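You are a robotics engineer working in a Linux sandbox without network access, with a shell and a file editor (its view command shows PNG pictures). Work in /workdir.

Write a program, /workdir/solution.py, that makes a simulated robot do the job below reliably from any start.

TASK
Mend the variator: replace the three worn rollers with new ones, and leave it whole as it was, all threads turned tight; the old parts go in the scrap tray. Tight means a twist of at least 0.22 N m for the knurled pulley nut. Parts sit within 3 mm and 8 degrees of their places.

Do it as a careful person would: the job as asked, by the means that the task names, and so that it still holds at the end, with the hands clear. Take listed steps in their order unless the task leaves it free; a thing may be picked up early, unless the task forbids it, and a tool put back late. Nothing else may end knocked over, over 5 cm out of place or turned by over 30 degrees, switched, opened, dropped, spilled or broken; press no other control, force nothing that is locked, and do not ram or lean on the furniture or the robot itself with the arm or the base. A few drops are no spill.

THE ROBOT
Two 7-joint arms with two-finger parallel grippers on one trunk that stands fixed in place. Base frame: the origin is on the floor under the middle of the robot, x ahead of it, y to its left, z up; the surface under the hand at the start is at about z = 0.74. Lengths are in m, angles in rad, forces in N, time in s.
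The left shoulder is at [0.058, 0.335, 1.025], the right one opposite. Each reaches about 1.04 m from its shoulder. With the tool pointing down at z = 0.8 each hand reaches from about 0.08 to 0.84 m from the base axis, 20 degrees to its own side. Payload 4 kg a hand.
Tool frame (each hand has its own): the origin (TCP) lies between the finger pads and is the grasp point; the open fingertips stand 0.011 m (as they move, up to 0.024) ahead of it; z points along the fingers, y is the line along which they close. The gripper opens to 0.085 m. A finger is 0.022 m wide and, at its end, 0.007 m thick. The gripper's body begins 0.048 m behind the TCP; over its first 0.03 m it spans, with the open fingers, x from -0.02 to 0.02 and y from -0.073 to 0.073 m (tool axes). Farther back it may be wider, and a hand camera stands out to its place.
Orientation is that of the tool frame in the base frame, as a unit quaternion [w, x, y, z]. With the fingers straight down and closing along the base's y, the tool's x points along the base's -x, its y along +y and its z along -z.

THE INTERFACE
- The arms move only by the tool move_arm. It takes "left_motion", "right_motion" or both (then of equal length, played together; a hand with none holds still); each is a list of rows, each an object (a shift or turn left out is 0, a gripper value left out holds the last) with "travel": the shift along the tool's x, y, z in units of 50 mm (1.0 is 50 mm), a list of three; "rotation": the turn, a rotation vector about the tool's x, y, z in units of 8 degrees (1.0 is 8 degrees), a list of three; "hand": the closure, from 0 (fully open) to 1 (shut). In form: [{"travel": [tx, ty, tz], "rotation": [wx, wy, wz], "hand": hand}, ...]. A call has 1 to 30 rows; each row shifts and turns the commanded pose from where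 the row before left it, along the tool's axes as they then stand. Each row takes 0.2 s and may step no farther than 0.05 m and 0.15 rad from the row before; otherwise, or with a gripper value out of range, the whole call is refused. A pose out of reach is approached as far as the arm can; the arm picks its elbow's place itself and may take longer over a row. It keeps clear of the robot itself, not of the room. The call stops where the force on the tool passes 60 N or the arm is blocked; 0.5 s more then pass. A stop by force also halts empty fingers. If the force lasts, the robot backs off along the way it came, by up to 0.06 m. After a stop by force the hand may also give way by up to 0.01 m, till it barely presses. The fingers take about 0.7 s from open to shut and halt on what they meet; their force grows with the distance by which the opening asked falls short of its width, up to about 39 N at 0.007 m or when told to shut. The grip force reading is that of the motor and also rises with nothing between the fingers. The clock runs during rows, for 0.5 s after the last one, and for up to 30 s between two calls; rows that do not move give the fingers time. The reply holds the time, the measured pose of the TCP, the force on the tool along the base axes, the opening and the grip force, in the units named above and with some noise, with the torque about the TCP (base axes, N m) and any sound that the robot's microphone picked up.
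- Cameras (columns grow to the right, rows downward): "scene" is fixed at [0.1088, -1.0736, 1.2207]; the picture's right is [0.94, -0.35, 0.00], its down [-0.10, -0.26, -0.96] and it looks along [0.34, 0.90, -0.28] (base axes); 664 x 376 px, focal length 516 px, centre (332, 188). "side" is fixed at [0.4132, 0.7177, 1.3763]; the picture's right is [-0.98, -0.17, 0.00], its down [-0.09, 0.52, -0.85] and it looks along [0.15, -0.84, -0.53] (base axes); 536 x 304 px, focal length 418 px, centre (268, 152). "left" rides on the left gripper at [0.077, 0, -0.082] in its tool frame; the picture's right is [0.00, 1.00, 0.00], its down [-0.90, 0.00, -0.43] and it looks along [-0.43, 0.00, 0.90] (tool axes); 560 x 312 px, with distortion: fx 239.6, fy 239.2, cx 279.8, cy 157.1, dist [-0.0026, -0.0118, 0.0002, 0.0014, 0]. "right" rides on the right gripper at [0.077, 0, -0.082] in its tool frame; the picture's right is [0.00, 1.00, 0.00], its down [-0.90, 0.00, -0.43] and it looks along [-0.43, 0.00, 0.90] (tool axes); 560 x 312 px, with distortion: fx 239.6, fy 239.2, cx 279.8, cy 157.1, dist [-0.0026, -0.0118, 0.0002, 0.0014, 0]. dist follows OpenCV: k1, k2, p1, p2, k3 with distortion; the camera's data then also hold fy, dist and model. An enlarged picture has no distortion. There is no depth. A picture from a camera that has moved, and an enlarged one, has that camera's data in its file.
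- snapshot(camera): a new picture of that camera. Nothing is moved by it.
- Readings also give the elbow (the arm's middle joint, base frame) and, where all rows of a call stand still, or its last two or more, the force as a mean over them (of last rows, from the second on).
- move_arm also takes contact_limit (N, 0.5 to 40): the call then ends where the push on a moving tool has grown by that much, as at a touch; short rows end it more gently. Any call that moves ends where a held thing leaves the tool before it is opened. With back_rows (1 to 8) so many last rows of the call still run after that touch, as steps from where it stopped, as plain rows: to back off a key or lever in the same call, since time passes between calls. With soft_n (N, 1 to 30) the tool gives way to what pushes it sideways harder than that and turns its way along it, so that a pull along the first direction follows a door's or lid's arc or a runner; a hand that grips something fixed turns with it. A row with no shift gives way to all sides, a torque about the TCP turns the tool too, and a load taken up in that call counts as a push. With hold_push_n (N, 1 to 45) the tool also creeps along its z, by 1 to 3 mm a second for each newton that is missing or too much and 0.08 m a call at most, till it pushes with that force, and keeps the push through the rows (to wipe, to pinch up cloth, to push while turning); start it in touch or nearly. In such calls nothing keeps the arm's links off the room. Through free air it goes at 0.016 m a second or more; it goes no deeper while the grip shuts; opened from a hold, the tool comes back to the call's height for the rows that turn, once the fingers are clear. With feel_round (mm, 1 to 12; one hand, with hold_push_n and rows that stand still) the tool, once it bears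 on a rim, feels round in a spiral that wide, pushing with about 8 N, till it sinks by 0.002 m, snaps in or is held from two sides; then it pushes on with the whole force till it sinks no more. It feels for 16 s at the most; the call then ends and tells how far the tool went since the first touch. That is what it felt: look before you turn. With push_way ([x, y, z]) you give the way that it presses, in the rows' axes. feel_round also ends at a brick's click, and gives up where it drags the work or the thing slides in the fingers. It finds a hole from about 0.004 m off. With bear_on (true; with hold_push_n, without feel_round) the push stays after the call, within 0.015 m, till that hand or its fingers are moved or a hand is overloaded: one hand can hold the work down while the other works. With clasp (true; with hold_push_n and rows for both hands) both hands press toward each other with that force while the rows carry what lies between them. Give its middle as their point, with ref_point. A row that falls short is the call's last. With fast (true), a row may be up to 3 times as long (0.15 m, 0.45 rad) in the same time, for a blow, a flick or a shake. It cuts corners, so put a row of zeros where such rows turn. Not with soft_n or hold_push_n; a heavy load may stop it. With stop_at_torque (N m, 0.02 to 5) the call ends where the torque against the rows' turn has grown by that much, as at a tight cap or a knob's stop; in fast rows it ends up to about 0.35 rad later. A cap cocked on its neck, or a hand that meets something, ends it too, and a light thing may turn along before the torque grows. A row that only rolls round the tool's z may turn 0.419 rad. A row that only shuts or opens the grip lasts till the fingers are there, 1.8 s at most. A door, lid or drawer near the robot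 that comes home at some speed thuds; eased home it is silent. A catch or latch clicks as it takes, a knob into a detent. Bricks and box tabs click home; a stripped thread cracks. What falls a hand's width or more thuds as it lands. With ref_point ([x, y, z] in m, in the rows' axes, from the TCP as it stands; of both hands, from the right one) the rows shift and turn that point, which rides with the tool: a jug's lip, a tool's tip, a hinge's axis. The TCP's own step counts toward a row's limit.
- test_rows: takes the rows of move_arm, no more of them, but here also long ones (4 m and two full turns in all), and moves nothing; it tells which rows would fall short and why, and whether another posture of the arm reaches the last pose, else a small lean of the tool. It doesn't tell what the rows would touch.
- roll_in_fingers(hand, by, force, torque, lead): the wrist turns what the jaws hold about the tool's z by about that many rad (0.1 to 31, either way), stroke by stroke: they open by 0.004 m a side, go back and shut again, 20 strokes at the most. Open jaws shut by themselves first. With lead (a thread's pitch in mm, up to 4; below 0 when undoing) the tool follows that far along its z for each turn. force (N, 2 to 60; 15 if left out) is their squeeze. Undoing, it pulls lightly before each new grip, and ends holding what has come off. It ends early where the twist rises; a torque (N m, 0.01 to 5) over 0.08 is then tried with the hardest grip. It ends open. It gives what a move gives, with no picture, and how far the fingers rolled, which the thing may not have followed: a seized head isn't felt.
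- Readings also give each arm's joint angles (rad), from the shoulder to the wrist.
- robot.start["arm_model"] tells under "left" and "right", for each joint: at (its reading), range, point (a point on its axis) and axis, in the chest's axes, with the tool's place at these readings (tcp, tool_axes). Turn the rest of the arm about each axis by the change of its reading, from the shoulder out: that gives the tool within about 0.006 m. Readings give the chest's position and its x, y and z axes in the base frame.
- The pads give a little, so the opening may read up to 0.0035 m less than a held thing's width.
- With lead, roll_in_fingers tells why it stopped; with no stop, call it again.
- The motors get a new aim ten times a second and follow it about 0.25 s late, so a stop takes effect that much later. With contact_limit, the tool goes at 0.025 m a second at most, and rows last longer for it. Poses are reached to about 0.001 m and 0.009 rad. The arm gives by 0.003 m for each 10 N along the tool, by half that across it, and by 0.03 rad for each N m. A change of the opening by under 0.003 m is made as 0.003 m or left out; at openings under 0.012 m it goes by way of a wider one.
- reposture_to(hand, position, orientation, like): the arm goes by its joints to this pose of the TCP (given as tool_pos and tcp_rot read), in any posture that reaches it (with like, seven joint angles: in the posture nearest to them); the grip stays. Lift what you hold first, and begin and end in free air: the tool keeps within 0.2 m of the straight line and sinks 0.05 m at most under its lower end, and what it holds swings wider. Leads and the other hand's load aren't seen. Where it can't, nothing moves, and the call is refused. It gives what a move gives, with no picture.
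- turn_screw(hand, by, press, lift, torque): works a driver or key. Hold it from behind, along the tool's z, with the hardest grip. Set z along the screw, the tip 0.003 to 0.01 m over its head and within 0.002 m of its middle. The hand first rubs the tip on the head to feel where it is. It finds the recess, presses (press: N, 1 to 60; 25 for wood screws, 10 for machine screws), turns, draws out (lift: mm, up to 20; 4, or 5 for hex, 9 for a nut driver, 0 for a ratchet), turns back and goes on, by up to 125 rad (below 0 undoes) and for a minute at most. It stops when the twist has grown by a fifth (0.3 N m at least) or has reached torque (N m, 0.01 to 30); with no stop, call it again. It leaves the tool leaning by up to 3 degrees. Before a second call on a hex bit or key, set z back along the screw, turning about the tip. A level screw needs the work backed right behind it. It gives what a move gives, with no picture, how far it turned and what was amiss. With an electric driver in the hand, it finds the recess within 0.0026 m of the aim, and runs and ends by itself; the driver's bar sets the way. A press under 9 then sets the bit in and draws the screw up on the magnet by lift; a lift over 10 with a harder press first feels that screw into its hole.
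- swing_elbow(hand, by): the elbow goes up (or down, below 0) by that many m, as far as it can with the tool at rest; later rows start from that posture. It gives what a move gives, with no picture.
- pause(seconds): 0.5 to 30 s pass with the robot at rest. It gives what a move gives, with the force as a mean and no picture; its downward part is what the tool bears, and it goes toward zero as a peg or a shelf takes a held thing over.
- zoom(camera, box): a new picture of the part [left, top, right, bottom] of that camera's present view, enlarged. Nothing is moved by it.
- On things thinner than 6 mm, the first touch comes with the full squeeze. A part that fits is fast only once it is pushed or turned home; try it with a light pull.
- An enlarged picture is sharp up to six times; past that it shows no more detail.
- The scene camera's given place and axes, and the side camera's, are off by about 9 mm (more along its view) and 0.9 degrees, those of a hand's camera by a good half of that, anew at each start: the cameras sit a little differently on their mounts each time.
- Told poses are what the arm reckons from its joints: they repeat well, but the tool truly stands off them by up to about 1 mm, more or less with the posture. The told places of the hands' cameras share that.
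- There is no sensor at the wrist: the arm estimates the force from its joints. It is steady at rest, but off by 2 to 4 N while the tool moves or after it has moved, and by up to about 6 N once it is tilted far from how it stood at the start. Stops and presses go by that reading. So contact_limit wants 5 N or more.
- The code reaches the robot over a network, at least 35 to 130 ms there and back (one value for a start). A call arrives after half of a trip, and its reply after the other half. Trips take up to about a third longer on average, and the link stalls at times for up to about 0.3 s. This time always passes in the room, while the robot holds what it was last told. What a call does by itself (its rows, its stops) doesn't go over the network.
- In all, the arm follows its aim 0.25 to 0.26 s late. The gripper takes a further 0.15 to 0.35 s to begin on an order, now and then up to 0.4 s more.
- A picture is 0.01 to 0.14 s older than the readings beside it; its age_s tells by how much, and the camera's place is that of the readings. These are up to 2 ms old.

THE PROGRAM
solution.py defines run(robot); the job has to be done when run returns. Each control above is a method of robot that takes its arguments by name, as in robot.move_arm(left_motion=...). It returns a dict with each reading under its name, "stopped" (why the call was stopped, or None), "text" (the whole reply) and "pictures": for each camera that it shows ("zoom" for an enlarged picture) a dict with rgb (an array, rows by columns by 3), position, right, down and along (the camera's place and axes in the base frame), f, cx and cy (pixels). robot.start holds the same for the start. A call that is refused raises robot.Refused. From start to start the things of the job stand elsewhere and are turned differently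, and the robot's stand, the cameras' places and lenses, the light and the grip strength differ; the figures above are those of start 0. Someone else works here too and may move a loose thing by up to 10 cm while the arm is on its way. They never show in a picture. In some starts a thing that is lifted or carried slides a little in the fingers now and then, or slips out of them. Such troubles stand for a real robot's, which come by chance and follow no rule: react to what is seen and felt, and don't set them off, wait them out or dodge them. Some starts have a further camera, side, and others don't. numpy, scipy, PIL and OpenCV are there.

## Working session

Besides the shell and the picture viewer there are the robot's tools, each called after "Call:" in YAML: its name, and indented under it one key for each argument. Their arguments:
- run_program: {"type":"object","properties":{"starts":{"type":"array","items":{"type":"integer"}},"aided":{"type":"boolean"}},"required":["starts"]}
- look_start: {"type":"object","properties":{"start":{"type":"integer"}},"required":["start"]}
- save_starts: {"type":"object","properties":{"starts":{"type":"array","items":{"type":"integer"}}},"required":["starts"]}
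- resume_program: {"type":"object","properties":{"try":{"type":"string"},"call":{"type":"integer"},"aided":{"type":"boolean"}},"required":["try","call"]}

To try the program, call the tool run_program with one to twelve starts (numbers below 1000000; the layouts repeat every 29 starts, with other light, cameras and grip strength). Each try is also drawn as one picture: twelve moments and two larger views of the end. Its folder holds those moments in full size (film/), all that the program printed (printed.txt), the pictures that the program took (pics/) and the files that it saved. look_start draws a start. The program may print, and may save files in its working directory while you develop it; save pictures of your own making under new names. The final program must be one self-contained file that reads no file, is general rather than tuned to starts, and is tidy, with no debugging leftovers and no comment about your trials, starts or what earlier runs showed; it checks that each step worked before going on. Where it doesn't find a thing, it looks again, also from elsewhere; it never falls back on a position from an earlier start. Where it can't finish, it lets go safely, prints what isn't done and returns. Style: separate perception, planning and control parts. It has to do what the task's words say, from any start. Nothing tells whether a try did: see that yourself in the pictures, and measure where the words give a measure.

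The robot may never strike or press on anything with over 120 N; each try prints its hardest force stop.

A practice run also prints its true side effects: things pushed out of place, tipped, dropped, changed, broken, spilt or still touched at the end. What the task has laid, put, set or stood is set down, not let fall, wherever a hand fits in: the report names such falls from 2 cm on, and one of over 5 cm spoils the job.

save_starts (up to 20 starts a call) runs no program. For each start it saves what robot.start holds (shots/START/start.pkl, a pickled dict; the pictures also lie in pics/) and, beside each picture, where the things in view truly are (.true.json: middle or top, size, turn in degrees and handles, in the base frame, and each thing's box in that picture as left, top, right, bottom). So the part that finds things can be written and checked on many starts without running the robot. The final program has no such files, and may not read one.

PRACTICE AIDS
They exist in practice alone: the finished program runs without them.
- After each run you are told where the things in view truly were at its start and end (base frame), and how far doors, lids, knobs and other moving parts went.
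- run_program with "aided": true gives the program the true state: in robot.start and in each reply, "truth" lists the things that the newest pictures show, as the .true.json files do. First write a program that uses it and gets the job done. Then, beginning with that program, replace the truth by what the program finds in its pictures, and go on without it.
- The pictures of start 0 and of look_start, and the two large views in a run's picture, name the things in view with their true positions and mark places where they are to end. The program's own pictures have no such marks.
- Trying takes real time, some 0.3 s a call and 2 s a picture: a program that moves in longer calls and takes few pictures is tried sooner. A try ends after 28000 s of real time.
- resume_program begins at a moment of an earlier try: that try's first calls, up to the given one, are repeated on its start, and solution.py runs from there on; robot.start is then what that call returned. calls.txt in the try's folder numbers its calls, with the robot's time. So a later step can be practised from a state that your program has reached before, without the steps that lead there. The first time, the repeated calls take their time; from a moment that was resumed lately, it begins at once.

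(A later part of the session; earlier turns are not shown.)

Call:
run_program:
  starts: [141,136,139,144,123,124,126,128,131,135,138,146]
  aided: true

```text
start 141: the program ran to its end; ended at 773 s after 262 calls; force stops 0; side effects: none; picture: runs/046_start141/film.png
truly, at the start (base frame, m): blue roller middle [0.55, 0.076, 0.751], turned 82.0 degrees; blue roller middle [0.68, -0.162, 0.751], turned 90.0 degrees; yellow roller middle [0.66, 0.198, 0.801], turned 90.0 degrees; blue roller middle [0.536, -0.172, 0.751], turned -6.0 degrees; yellow roller middle [0.627, 0.141, 0.801], turned -150.0 degrees; ramp plate middle [0.661, 0.16, 0.822], turned -90.0 degrees; knurled pulley nut middle [0.66, 0.16, 0.838], turned -90.0 degrees; worn roller middle [0.627, 0.179, 0.801], turned 150.0 degrees; scrap tray top [0.683, -0.011, 0.744], turned -73.0 degrees; roller cradle middle [0.59, -0.06, 0.745], turned -90.0 degrees; roller cradle middle [0.73, 0.38, 0.745], turned -90.0 degrees
truly, at the end (base frame, m): blue roller middle [0.55, 0.076, 0.751], turned 82.0 degrees; blue roller middle [0.68, -0.162, 0.751], turned 90.0 degrees; yellow roller middle [0.66, 0.198, 0.801], turned 90.0 degrees; blue roller middle [0.536, -0.172, 0.751], turned -6.0 degrees; ramp plate middle [0.661, 0.16, 0.822], turned -90.0 degrees; knurled pulley nut middle [0.66, 0.16, 0.838], turned -108.0 degrees; worn roller middle [0.627, 0.179, 0.801], turned 150.0 degrees; scrap tray top [0.683, -0.011, 0.744], turned -73.0 degrees; scrap tray middle [0.683, -0.011, 0.754], turned -73.0 degrees; roller cradle middle [0.73, 0.38, 0.745], turned -90.0 degrees; roller cradle middle [0.59, -0.06, 0.745], turned -90.0 degrees; leaflet middle [0.932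, 0.217, 0.873], turned -88.0 degrees; roller cradle middle [0.78, -0.06, 0.745], turned -90.0 degrees
turned [] [tighten_nut: the nut has slid down without catching its thread] noticed True [take_loose: the nut slipped out of the fingers] end True [([0.66, 0.16, 0.838], 0)]
773s END

start 136: the program ran to its end; ended at 563 s after 234 calls; force stops 0; side effects: none; picture: runs/046_start136/film.png
truly, at the start (base frame, m): blue roller middle [0.513, -0.014, 0.751], turned 71.0 degrees; yellow roller middle [0.643, 0.041, 0.801], turned -30.0 degrees; blue roller middle [0.408, -0.125, 0.751], turned -171.0 degrees; blue roller middle [0.49, 0.077, 0.751], turned -154.0 degrees; yellow roller middle [0.577, 0.041, 0.801], turned -150.0 degrees; ramp plate middle [0.611, 0.06, 0.822], turned -90.0 degrees; knurled pulley nut middle [0.61, 0.06, 0.838], turned -90.0 degrees; worn roller middle [0.61, 0.022, 0.801], turned -90.0 degrees; scrap tray top [0.627, -0.106, 0.744], turned -101.0 degrees; roller cradle middle [0.54, -0.16, 0.745], turned -90.0 degrees; scrap tray middle [0.627, -0.106, 0.754], turned -101.0 degrees
truly, at the end (base frame, m): blue roller middle [0.513, -0.014, 0.751], turned 71.0 degrees; yellow roller middle [0.643, 0.041, 0.801], turned -30.0 degrees; blue roller middle [0.408, -0.125, 0.751], turned -171.0 degrees; blue roller middle [0.49, 0.077, 0.751], turned -154.0 degrees; yellow roller middle [0.577, 0.041, 0.801], turned -150.0 degrees; ramp plate middle [0.61, 0.06, 0.822], turned -90.0 degrees; knurled pulley nut middle [0.612, 0.059, 0.845], turned 44.0 degrees; worn roller middle [0.61, 0.022, 0.801], turned -90.0 degrees; scrap tray top [0.627, -0.106, 0.744], turned -101.0 degrees; scrap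 tray middle [0.627, -0.106, 0.754], turned -101.0 degrees; roller cradle middle [0.68, 0.28, 0.745], turned -90.0 degrees; leaflet middle [0.899, 0.077, 0.873], turned -84.0 degrees; roller cradle middle [0.54, -0.16, 0.745], turned -90.0 degrees; roller cradle middle [0.73, -0.16, 0.745], turned -90.0 degrees
turned [] [tighten_nut: the nut is not on the shaft] [tighten_nut: the nut is not on the shaft] [tighten_nut: the nut is not on the shaft] [tighten_nut: the nut is not on the shaft] [tighten_nut: the nut is not on the shaft] [tighten_nut: the nut is not on the shaft] noticed False [tighten_nut: the nut is not on the shaft] [tighten_nut: the nut is not on the shaft] [tighten_nut: the nut is not on the shaft] [tighten_nut: the nut is not on the shaft] [tighten_nut: the nut is not on the shaft] [tighten_nut: the nut is not on the shaft] [tighten_nut: the nut is not on the shaft] end False [([0.612, 0.059, 0.845], 161)]
562s END

start 139: the program ran to its end; ended at 772 s after 250 calls; force stops 0; side effects: none; picture: runs/046_start139/film.png
truly, at the start (base frame, m): blue roller middle [0.763, 0.049, 0.751], turned -88.0 degrees; yellow roller middle [0.693, -0.059, 0.801], turned -30.0 degrees; blue roller middle [0.789, -0.041, 0.751], turned 25.0 degrees; blue roller middle [0.753, -0.134, 0.751], turned 5.0 degrees; yellow roller middle [0.627, -0.059, 0.801], turned -150.0 degrees; ramp plate middle [0.661, -0.04, 0.822], turned -90.0 degrees; knurled pulley nut middle [0.66, -0.04, 0.838], turned -90.0 degrees; worn roller middle [0.66, -0.078, 0.801], turned -90.0 degrees; worn roller middle [0.627, -0.021, 0.801], turned 150.0 degrees; scrap tray top [0.511, -0.073, 0.744], turned -64.0 degrees; roller cradle middle [0.73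, 0.18, 0.745], turned -90.0 degrees; scrap tray middle [0.511, -0.073, 0.754], turned -64.0 degrees; roller cradle middle [0.59, -0.26, 0.745], turned -90.0 degrees
truly, at the end (base frame, m): blue roller middle [0.763, 0.049, 0.751], turned -88.0 degrees; yellow roller middle [0.693, -0.059, 0.801], turned -30.0 degrees; blue roller middle [0.789, -0.041, 0.751], turned 25.0 degrees; blue roller middle [0.753, -0.134, 0.751], turned 5.0 degrees; yellow roller middle [0.627, -0.059, 0.801], turned -150.0 degrees; ramp plate middle [0.661, -0.04, 0.822], turned -90.0 degrees; knurled pulley nut middle [0.66, -0.04, 0.838], turned -164.0 degrees; worn roller middle [0.66, -0.078, 0.801], turned -90.0 degrees; worn roller middle [0.627, -0.021, 0.801], turned 150.0 degrees; scrap tray top [0.511, -0.073, 0.744], turned -64.0 degrees; scrap tray middle [0.511, -0.073, 0.754], turned -64.0 degrees; roller cradle middle [0.73, 0.18, 0.745], turned -90.0 degrees; roller cradle middle [0.59, -0.26, 0.745], turned -90.0 degrees; leaflet middle [0.924, -0.119, 0.873], turned -89.0 degrees; roller cradle middle [0.78, -0.26, 0.745], turned -90.0 degrees
turned [([0.692, -0.263, 0.747], 180)] [tighten_nut: the nut has slid down without catching its thread] noticed True end True [([0.66, -0.04, 0.838], 0)]
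772s END

start 144: the program ran to its end; ended at 781 s after 250 calls; force stops 0; side effects: none; picture: runs/046_start144/film.png
truly, at the start (base frame, m): blue roller middle [0.722, -0.213, 0.751], turned 134.0 degrees; blue roller middle [0.723, 0.246, 0.751], turned 151.0 degrees; blue roller middle [0.527, 0.046, 0.751], turned -18.0 degrees; yellow roller middle [0.677, 0.091, 0.801], turned -150.0 degrees; ramp plate middle [0.711, 0.11, 0.822], turned -90.0 degrees; knurled pulley nut middle [0.71, 0.11, 0.838], turned -90.0 degrees; worn roller middle [0.71, 0.072, 0.801], turned -90.0 degrees; worn roller middle [0.677, 0.129, 0.801], turned 150.0 degrees; scrap tray top [0.726, -0.109, 0.744], turned -81.0 degrees; roller cradle middle [0.64, -0.11, 0.745], turned -90.0 degrees; scrap tray middle [0.726, -0.109, 0.754], turned -81.0 degrees; roller cradle middle [0.78, 0.33, 0.745], turned -90.0 degrees
truly, at the end (base frame, m): blue roller middle [0.722, -0.213, 0.751], turned 134.0 degrees; blue roller middle [0.723, 0.246, 0.751], turned 151.0 degrees; blue roller middle [0.527, 0.046, 0.751], turned -18.0 degrees; yellow roller middle [0.677, 0.091, 0.801], turned -150.0 degrees; ramp plate middle [0.711, 0.11, 0.822], turned -90.0 degrees; knurled pulley nut middle [0.71, 0.11, 0.838], turned -66.0 degrees; worn roller middle [0.71, 0.072, 0.801], turned -90.0 degrees; worn roller middle [0.677, 0.129, 0.801], turned 150.0 degrees; scrap tray top [0.726, -0.109, 0.744], turned -81.0 degrees; scrap tray middle [0.726, -0.109, 0.754], turned -81.0 degrees; roller cradle middle [0.78, 0.33, 0.745], turned -90.0 degrees; roller cradle middle [0.64, -0.11, 0.745], turned -90.0 degrees; roller cradle middle [0.83, -0.11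, 0.745], turned -90.0 degrees; leaflet middle [0.993, -0.001, 0.873], turned -95.0 degrees
turned [([0.628, 0.264, 0.747], 180)] [tighten_nut: the nut has slid down without catching its thread] noticed True end True [([0.71, 0.11, 0.838], 0)]
781s END

start 123: the program ran to its end; ended at 786 s after 252 calls; force stops 0; side effects: none; picture: runs/046_start123/film.png
truly, at the start (base frame, m): blue roller middle [0.596, 0.047, 0.751], turned -115.0 degrees; blue roller middle [0.414, -0.089, 0.751], turned 26.0 degrees; blue roller middle [0.538, -0.073, 0.751], turned 62.0 degrees; yellow roller middle [0.627, 0.141, 0.801], turned -150.0 degrees; ramp plate middle [0.66, 0.16, 0.822], turned -90.0 degrees; knurled pulley nut middle [0.66, 0.16, 0.838], turned -90.0 degrees; worn roller middle [0.66, 0.122, 0.801], turned -90.0 degrees; scrap tray top [0.683, -0.043, 0.744], turned -99.0 degrees; roller cradle middle [0.59, -0.06, 0.745], turned -90.0 degrees; scrap tray middle [0.683, -0.043, 0.754], turned -99.0 degrees; roller cradle middle [0.73, 0.38, 0.745], turned -90.0 degrees; roller cradle middle [0.78, -0.06, 0.745], turned -90.0 degrees
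truly, at the end (base frame, m): blue roller middle [0.596, 0.047, 0.751], turned -115.0 degrees; blue roller middle [0.414, -0.089, 0.751], turned 26.0 degrees; blue roller middle [0.538, -0.073, 0.751], turned 62.0 degrees; yellow roller middle [0.627, 0.141, 0.801], turned -150.0 degrees; ramp plate middle [0.66, 0.16, 0.822], turned -90.0 degrees; knurled pulley nut middle [0.66, 0.16, 0.838], turned -106.0 degrees; worn roller middle [0.66, 0.122, 0.801], turned -90.0 degrees; scrap tray top [0.683, -0.043, 0.744], turned -99.0 degrees; scrap tray middle [0.683, -0.043, 0.754], turned -99.0 degrees; roller cradle middle [0.73, 0.38, 0.745], turned -90.0 degrees; roller cradle middle [0.59, -0.06, 0.745], turned -90.0 degrees; roller cradle middle [0.78, -0.06, 0.745], turned -90.0 degrees; leaflet middle [0.956, 0.236, 0.873], turned -89.0 degrees
turned [([0.612, 0.391, 0.747], 180)] [tighten_nut: the nut has slid down without catching its thread] noticed True end True [([0.66, 0.16, 0.838], 0)]
785s END

start 124: the program ran to its end; ended at 809 s after 252 calls; force stops 0; side effects: none; picture: runs/046_start124/film.png
truly, at the start (base frame, m): blue roller middle [0.439, 0.055, 0.751], turned -110.0 degrees; blue roller middle [0.76, 0.138, 0.751], turned -131.0 degrees; blue roller middle [0.539, 0.009, 0.751], turned -158.0 degrees; yellow roller middle [0.577, 0.091, 0.801], turned -150.0 degrees; ramp plate middle [0.611, 0.11, 0.822], turned -90.0 degrees; knurled pulley nut middle [0.61, 0.11, 0.838], turned -90.0 degrees; worn roller middle [0.61, 0.072, 0.801], turned -90.0 degrees; scrap tray top [0.651, -0.083, 0.744], turned -89.0 degrees; roller cradle middle [0.68, 0.33, 0.745], turned -90.0 degrees; roller cradle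 middle [0.54, -0.11, 0.745], turned -90.0 degrees; scrap tray middle [0.651, -0.083, 0.754], turned -89.0 degrees; roller cradle middle [0.73, -0.11, 0.745], turned -90.0 degrees
truly, at the end (base frame, m): blue roller middle [0.439, 0.055, 0.751], turned -110.0 degrees; blue roller middle [0.76, 0.138, 0.751], turned -131.0 degrees; blue roller middle [0.539, 0.009, 0.751], turned -158.0 degrees; yellow roller middle [0.577, 0.091, 0.801], turned -150.0 degrees; ramp plate middle [0.61, 0.11, 0.822], turned -90.0 degrees; knurled pulley nut middle [0.61, 0.11, 0.838], turned 27.0 degrees; worn roller middle [0.61, 0.072, 0.801], turned -90.0 degrees; scrap tray top [0.651, -0.083, 0.744], turned -89.0 degrees; scrap tray middle [0.651, -0.083, 0.754], turned -89.0 degrees; roller cradle middle [0.68, 0.33, 0.745], turned -90.0 degrees; roller cradle middle [0.54, -0.11, 0.745], turned -90.0 degrees; roller cradle middle [0.73, -0.11, 0.745], turned -90.0 degrees; leaflet middle [0.916, 0.065, 0.873], turned -88.0 degrees
turned [([0.613, 0.344, 0.747], 180)] [tighten_nut: the nut has slid down without catching its thread] noticed True end True [([0.61, 0.11, 0.838], 0)]
809s END

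start 126: the program ran to its end; ended at 773 s after 238 calls; force stops 0; side effects: none; picture: runs/046_start126/film.png
truly, at the start (base frame, m): blue roller middle [0.775, -0.029, 0.751], turned 159.0 degrees; blue roller middle [0.548, 0.012, 0.751], turned -92.0 degrees; blue roller middle [0.765, 0.021, 0.751], turned -12.0 degrees; yellow roller middle [0.627, 0.041, 0.801], turned -150.0 degrees; ramp plate middle [0.66, 0.06, 0.822], turned -90.0 degrees; knurled pulley nut middle [0.66, 0.06, 0.838], turned -90.0 degrees; worn roller middle [0.66, 0.022, 0.801], turned -90.0 degrees; worn roller middle [0.627, 0.079, 0.801], turned 150.0 degrees; scrap tray top [0.695, -0.125, 0.744], turned -84.0 degrees; roller cradle middle [0.59, -0.16, 0.745], turned -90.0 degrees; scrap tray middle [0.695, -0.125, 0.754], turned -84.0 degrees; roller cradle middle [0.78, -0.16, 0.745], turned -90.0 degrees
truly, at the end (base frame, m): blue roller middle [0.775, -0.029, 0.751], turned 159.0 degrees; blue roller middle [0.548, 0.012, 0.751], turned -92.0 degrees; blue roller middle [0.765, 0.021, 0.751], turned -12.0 degrees; yellow roller middle [0.627, 0.041, 0.801], turned -150.0 degrees; ramp plate middle [0.66, 0.06, 0.822], turned -90.0 degrees; knurled pulley nut middle [0.66, 0.06, 0.838], turned -70.0 degrees; worn roller middle [0.66, 0.022, 0.801], turned -90.0 degrees; worn roller middle [0.627, 0.079, 0.801], turned 150.0 degrees; scrap tray top [0.695, -0.125, 0.744], turned -84.0 degrees; scrap tray middle [0.695, -0.125, 0.754], turned -84.0 degrees; roller cradle middle [0.73, 0.28, 0.745], turned -90.0 degrees; roller cradle middle [0.59, -0.16, 0.745], turned -90.0 degrees; roller cradle middle [0.78, -0.16, 0.745], turned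 -90.0 degrees; leaflet middle [0.932, 0.168, 0.873], turned -96.0 degrees
turned [([0.628, 0.296, 0.747], 180)] [tighten_nut: the nut has slid down without catching its thread] noticed True end True [([0.66, 0.06, 0.838], 0)]
773s END

start 128: the program ran to its end; ended at 760 s after 246 calls; force stops 0; side effects: none; picture: runs/046_start128/film.png
truly, at the start (base frame, m): blue roller middle [0.46, -0.127, 0.751], turned -82.0 degrees; blue roller middle [0.41, -0.158, 0.751], turned -96.0 degrees; yellow roller middle [0.61, 0.048, 0.801], turned 90.0 degrees; blue roller middle [0.368, -0.161, 0.751], turned 150.0 degrees; yellow roller middle [0.577, -0.009, 0.801], turned -150.0 degrees; ramp plate middle [0.61, 0.01, 0.822], turned -90.0 degrees; knurled pulley nut middle [0.61, 0.01, 0.838], turned -90.0 degrees; worn roller middle [0.577, 0.029, 0.801], turned 150.0 degrees; scrap tray top [0.626, -0.179, 0.744], turned -82.0 degrees; roller cradle middle [0.54, -0.21, 0.745], turned -90.0 degrees; scrap tray middle [0.626, -0.179, 0.754], turned -82.0 degrees
truly, at the end (base frame, m): blue roller middle [0.46, -0.127, 0.751], turned -82.0 degrees; blue roller middle [0.41, -0.158, 0.751], turned -96.0 degrees; yellow roller middle [0.61, 0.048, 0.801], turned 90.0 degrees; blue roller middle [0.368, -0.161, 0.751], turned 150.0 degrees; ramp plate middle [0.61, 0.01, 0.822], turned -90.0 degrees; knurled pulley nut middle [0.61, 0.01, 0.838], turned -16.0 degrees; worn roller middle [0.577, 0.029, 0.801], turned 150.0 degrees; scrap tray top [0.626, -0.179, 0.744], turned -82.0 degrees; scrap tray middle [0.626, -0.179, 0.754], turned -82.0 degrees; leaflet middle [0.848, 0.105, 0.873], turned -89.0 degrees; roller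 cradle middle [0.68, 0.23, 0.745], turned -90.0 degrees; roller cradle middle [0.54, -0.21, 0.745], turned -90.0 degrees; roller cradle middle [0.73, -0.21, 0.745], turned -90.0 degrees
turned [([0.597, 0.182, 0.747], 180)] [tighten_nut: the nut has slid down without catching its thread] noticed True end True [([0.61, 0.01, 0.838], 0)]
760s END

start 131: the program ran to its end; ended at 781 s after 249 calls; force stops 0; side effects: none; picture: runs/046_start131/film.png
truly, at the start (base frame, m): blue roller middle [0.643, -0.199, 0.751], turned 93.0 degrees; yellow roller middle [0.693, 0.091, 0.801], turned -30.0 degrees; blue roller middle [0.798, 0.009, 0.751], turned 162.0 degrees; yellow roller middle [0.66, 0.148, 0.801], turned 90.0 degrees; blue roller middle [0.565, -0.008, 0.751], turned 166.0 degrees; yellow roller middle [0.627, 0.091, 0.801], turned -150.0 degrees; ramp plate middle [0.66, 0.11, 0.822], turned -90.0 degrees; knurled pulley nut middle [0.66, 0.11, 0.838], turned -90.0 degrees; worn roller middle [0.66, 0.072, 0.801], turned -90.0 degrees; worn roller middle [0.627, 0.129, 0.801], turned 150.0 degrees; scrap tray top [0.69, -0.052, 0.744], turned -94.0 degrees; roller cradle middle [0.59, -0.11, 0.745], turned -90.0 degrees
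truly, at the end (base frame, m): blue roller middle [0.643, -0.199, 0.751], turned 93.0 degrees; yellow roller middle [0.693, 0.091, 0.801], turned -30.0 degrees; blue roller middle [0.798, 0.009, 0.751], turned 162.0 degrees; yellow roller middle [0.66, 0.148, 0.801], turned 90.0 degrees; blue roller middle [0.565, -0.008, 0.751], turned 166.0 degrees; yellow roller middle [0.627, 0.091, 0.801], turned -150.0 degrees; ramp plate middle [0.66, 0.11, 0.822], turned -90.0 degrees; knurled pulley nut middle [0.66, 0.11, 0.838], turned -64.0 degrees; worn roller middle [0.66, 0.072, 0.801], turned -90.0 degrees; worn roller middle [0.627, 0.129, 0.801], turned 150.0 degrees; scrap tray top [0.69, -0.052, 0.744], turned -94.0 degrees; scrap tray middle [0.69, -0.052, 0.754], turned -94.0 degrees; leaflet middle [0.928, 0.091, 0.873], turned -89.0 degrees; roller cradle middle [0.73, 0.33, 0.745], turned -90.0 degrees; roller cradle middle [0.59, -0.11, 0.745], turned -90.0 degrees; roller cradle middle [0.78, -0.11, 0.745], turned -90.0 degrees
turned [] [tighten_nut: the nut has slid down without catching its thread] noticed True end True [([0.66, 0.11, 0.838], 0)]
781s END

start 135: the program ran to its end; ended at 755 s after 240 calls; force stops 0; side effects: none; picture: runs/046_start135/film.png
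truly, at the start (base frame, m): blue roller middle [0.503, -0.028, 0.752], turned -36.0 degrees; blue roller middle [0.581, -0.162, 0.751], turned -100.0 degrees; yellow roller middle [0.66, 0.248, 0.801], turned 90.0 degrees; blue roller middle [0.7, 0.097, 0.751], turned -27.0 degrees; yellow roller middle [0.627, 0.191, 0.801], turned -150.0 degrees; ramp plate middle [0.661, 0.21, 0.822], turned -90.0 degrees; knurled pulley nut middle [0.66, 0.21, 0.838], turned -90.0 degrees; worn roller middle [0.66, 0.172, 0.801], turned -90.0 degrees; worn roller middle [0.627, 0.229, 0.801], turned 150.0 degrees; scrap tray top [0.693, -0.033, 0.744], turned -98.0 degrees; roller cradle middle [0.591, -0.004, 0.745], turned -101.0 degrees; scrap tray middle [0.693, -0.033, 0.754], turned -98.0 degrees; roller cradle middle [0.73, 0.43, 0.745], turned -90.0 degrees
truly, at the end (base frame, m): blue roller middle [0.503, -0.028, 0.752], turned -36.0 degrees; blue roller middle [0.581, -0.162, 0.751], turned -100.0 degrees; yellow roller middle [0.66, 0.248, 0.801], turned 90.0 degrees; blue roller middle [0.7, 0.097, 0.751], turned -27.0 degrees; yellow roller middle [0.627, 0.191, 0.801], turned -150.0 degrees; ramp plate middle [0.66, 0.21, 0.822], turned -90.0 degrees; knurled pulley nut middle [0.66, 0.21, 0.838], turned -41.0 degrees; worn roller middle [0.66, 0.172, 0.801], turned -90.0 degrees; worn roller middle [0.627, 0.229, 0.801], turned 150.0 degrees; scrap tray top [0.693, -0.033, 0.744], turned -98.0 degrees; roller cradle middle [0.591, -0.004, 0.745], turned -101.0 degrees; roller cradle middle [0.73, 0.43, 0.745], turned -90.0 degrees; scrap tray middle [0.693, -0.033, 0.754], turned -98.0 degrees; roller cradle middle [0.78, -0.01, 0.745], turned -90.0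 degrees; leaflet middle [0.943, 0.265, 0.873], turned -89.0 degrees
turned [([0.612, 0.438, 0.747], 180)] [tighten_nut: the nut has slid down without catching its thread] noticed True end True [([0.66, 0.21, 0.838], 0)]
755s END

start 138: the program ran to its end; ended at 807 s after 252 calls; force stops 0; side effects: none; picture: runs/046_start138/film.png
truly, at the start (base frame, m): blue roller middle [0.746, 0.074, 0.751], turned 163.0 degrees; blue roller middle [0.407, -0.159, 0.749], turned 3.0 degrees; yellow roller middle [0.61, 0.098, 0.801], turned 90.0 degrees; blue roller middle [0.501, 0.161, 0.751], turned 80.0 degrees; yellow roller middle [0.577, 0.041, 0.801], turned -150.0 degrees; ramp plate middle [0.61, 0.06, 0.822], turned -90.0 degrees; knurled pulley nut middle [0.61, 0.06, 0.838], turned -90.0 degrees; worn roller middle [0.577, 0.079, 0.801], turned 150.0 degrees; scrap tray top [0.646, -0.166, 0.744], turned -90.0 degrees; roller cradle middle [0.68, 0.28, 0.745], turned -90.0 degrees; roller cradle middle [0.417, -0.062, 0.745], turned -104.0 degrees; scrap tray middle [0.646, -0.166, 0.754], turned -90.0 degrees
truly, at the end (base frame, m): blue roller middle [0.746, 0.074, 0.751], turned 163.0 degrees; blue roller middle [0.407, -0.159, 0.749], turned 3.0 degrees; yellow roller middle [0.61, 0.098, 0.801], turned 90.0 degrees; blue roller middle [0.501, 0.161, 0.751], turned 80.0 degrees; ramp plate middle [0.61, 0.06, 0.822], turned -90.0 degrees; knurled pulley nut middle [0.61, 0.06, 0.838], turned -22.0 degrees; worn roller middle [0.577, 0.079, 0.801], turned 150.0 degrees; scrap tray top [0.646, -0.166, 0.744], turned -90.0 degrees; scrap tray middle [0.646, -0.166, 0.754], turned -90.0 degrees; roller cradle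 middle [0.417, -0.062, 0.745], turned -104.0 degrees; roller cradle middle [0.68, 0.28, 0.745], turned -90.0 degrees; roller cradle middle [0.73, -0.16, 0.745], turned -90.0 degrees; leaflet middle [0.911, 0.12, 0.873], turned -87.0 degrees
turned [] [tighten_nut: the nut has slid down without catching its thread] noticed True end True [([0.61, 0.06, 0.838], 0)]
806s END

start 146: the program ran to its end; ended at 806 s after 263 calls; force stops 0; side effects: none; picture: runs/046_start146/film.png
truly, at the start (base frame, m): blue roller middle [0.465, -0.079, 0.751], turned -81.0 degrees; blue roller middle [0.725, 0.151, 0.751], turned -142.0 degrees; blue roller middle [0.522, 0.063, 0.751], turned -66.0 degrees; yellow roller middle [0.577, 0.091, 0.801], turned -150.0 degrees; ramp plate middle [0.611, 0.11, 0.822], turned -90.0 degrees; knurled pulley nut middle [0.61, 0.11, 0.838], turned -90.0 degrees; worn roller middle [0.61, 0.072, 0.801], turned -90.0 degrees; scrap tray top [0.635, -0.139, 0.744], turned -91.0 degrees; roller cradle middle [0.54, -0.11, 0.745], turned -90.0 degrees; scrap tray middle [0.635, -0.139, 0.754], turned -91.0 degrees; roller cradle middle [0.73, -0.11, 0.745], turned -90.0 degrees; leaflet middle [0.893, 0.04, 0.873], turned -96.0 degrees
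truly, at the end (base frame, m): blue roller middle [0.465, -0.079, 0.751], turned -81.0 degrees; blue roller middle [0.725, 0.151, 0.751], turned -142.0 degrees; blue roller middle [0.522, 0.063, 0.751], turned -66.0 degrees; yellow roller middle [0.577, 0.091, 0.801], turned -150.0 degrees; ramp plate middle [0.611, 0.11, 0.822], turned -90.0 degrees; knurled pulley nut middle [0.61, 0.11, 0.838], turned -113.0 degrees; worn roller middle [0.61, 0.072, 0.801], turned -90.0 degrees; scrap tray top [0.635, -0.139, 0.744], turned -91.0 degrees; roller cradle middle [0.68, 0.33, 0.745], turned -90.0 degrees; roller cradle middle [0.54, -0.11, 0.745], turned -90.0 degrees; scrap tray middle [0.635, -0.139, 0.754], turned -91.0 degrees; roller cradle middle [0.73, -0.11, 0.745], turned -90.0 degrees; leaflet middle [0.893, 0.04, 0.873], turned -96.0 degrees
turned [([0.613, 0.343, 0.747], 180)] [tighten_nut: the nut has slid down without catching its thread] noticed True end True [([0.61, 0.11, 0.838], 0)]
806s END
```

```bash
cd /workdir && ls && wc -l src/*.py
```

```text
__pycache__
ar.py
ba.py
ba2.py
ba3.py
build.sh
c1.py
cases.py
dv.py
e1.py
e_.py
ed.py
final_v1.py
final_v2.py
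g1.py
g2.py
g3.py
geo.py
he0.npy
lg.sh
lib.py
m.png
m1.png
mont.py
mp.out
mp.py
p1.py
pics
runs
shots
solution.py
sp.py
src
src_bak_022
src_bak_023
start0
summ.py
t1.py
t2.py
t3.py
t4.py
t5.py
t6.py
t7.py
t8.py
tp.py
v_.py
w_.py
x1.py
x2.py
x3.py
x4.py
x5.py
x6.py
x7.py
x8.py
x9.py
xt.py
   271 src/a_geom.py
   863 src/b_percep.py
   411 src/c_plan.py
   191 src/d_control.py
   631 src/e_job.py
   235 src/z_dev.py
  2602 total
```

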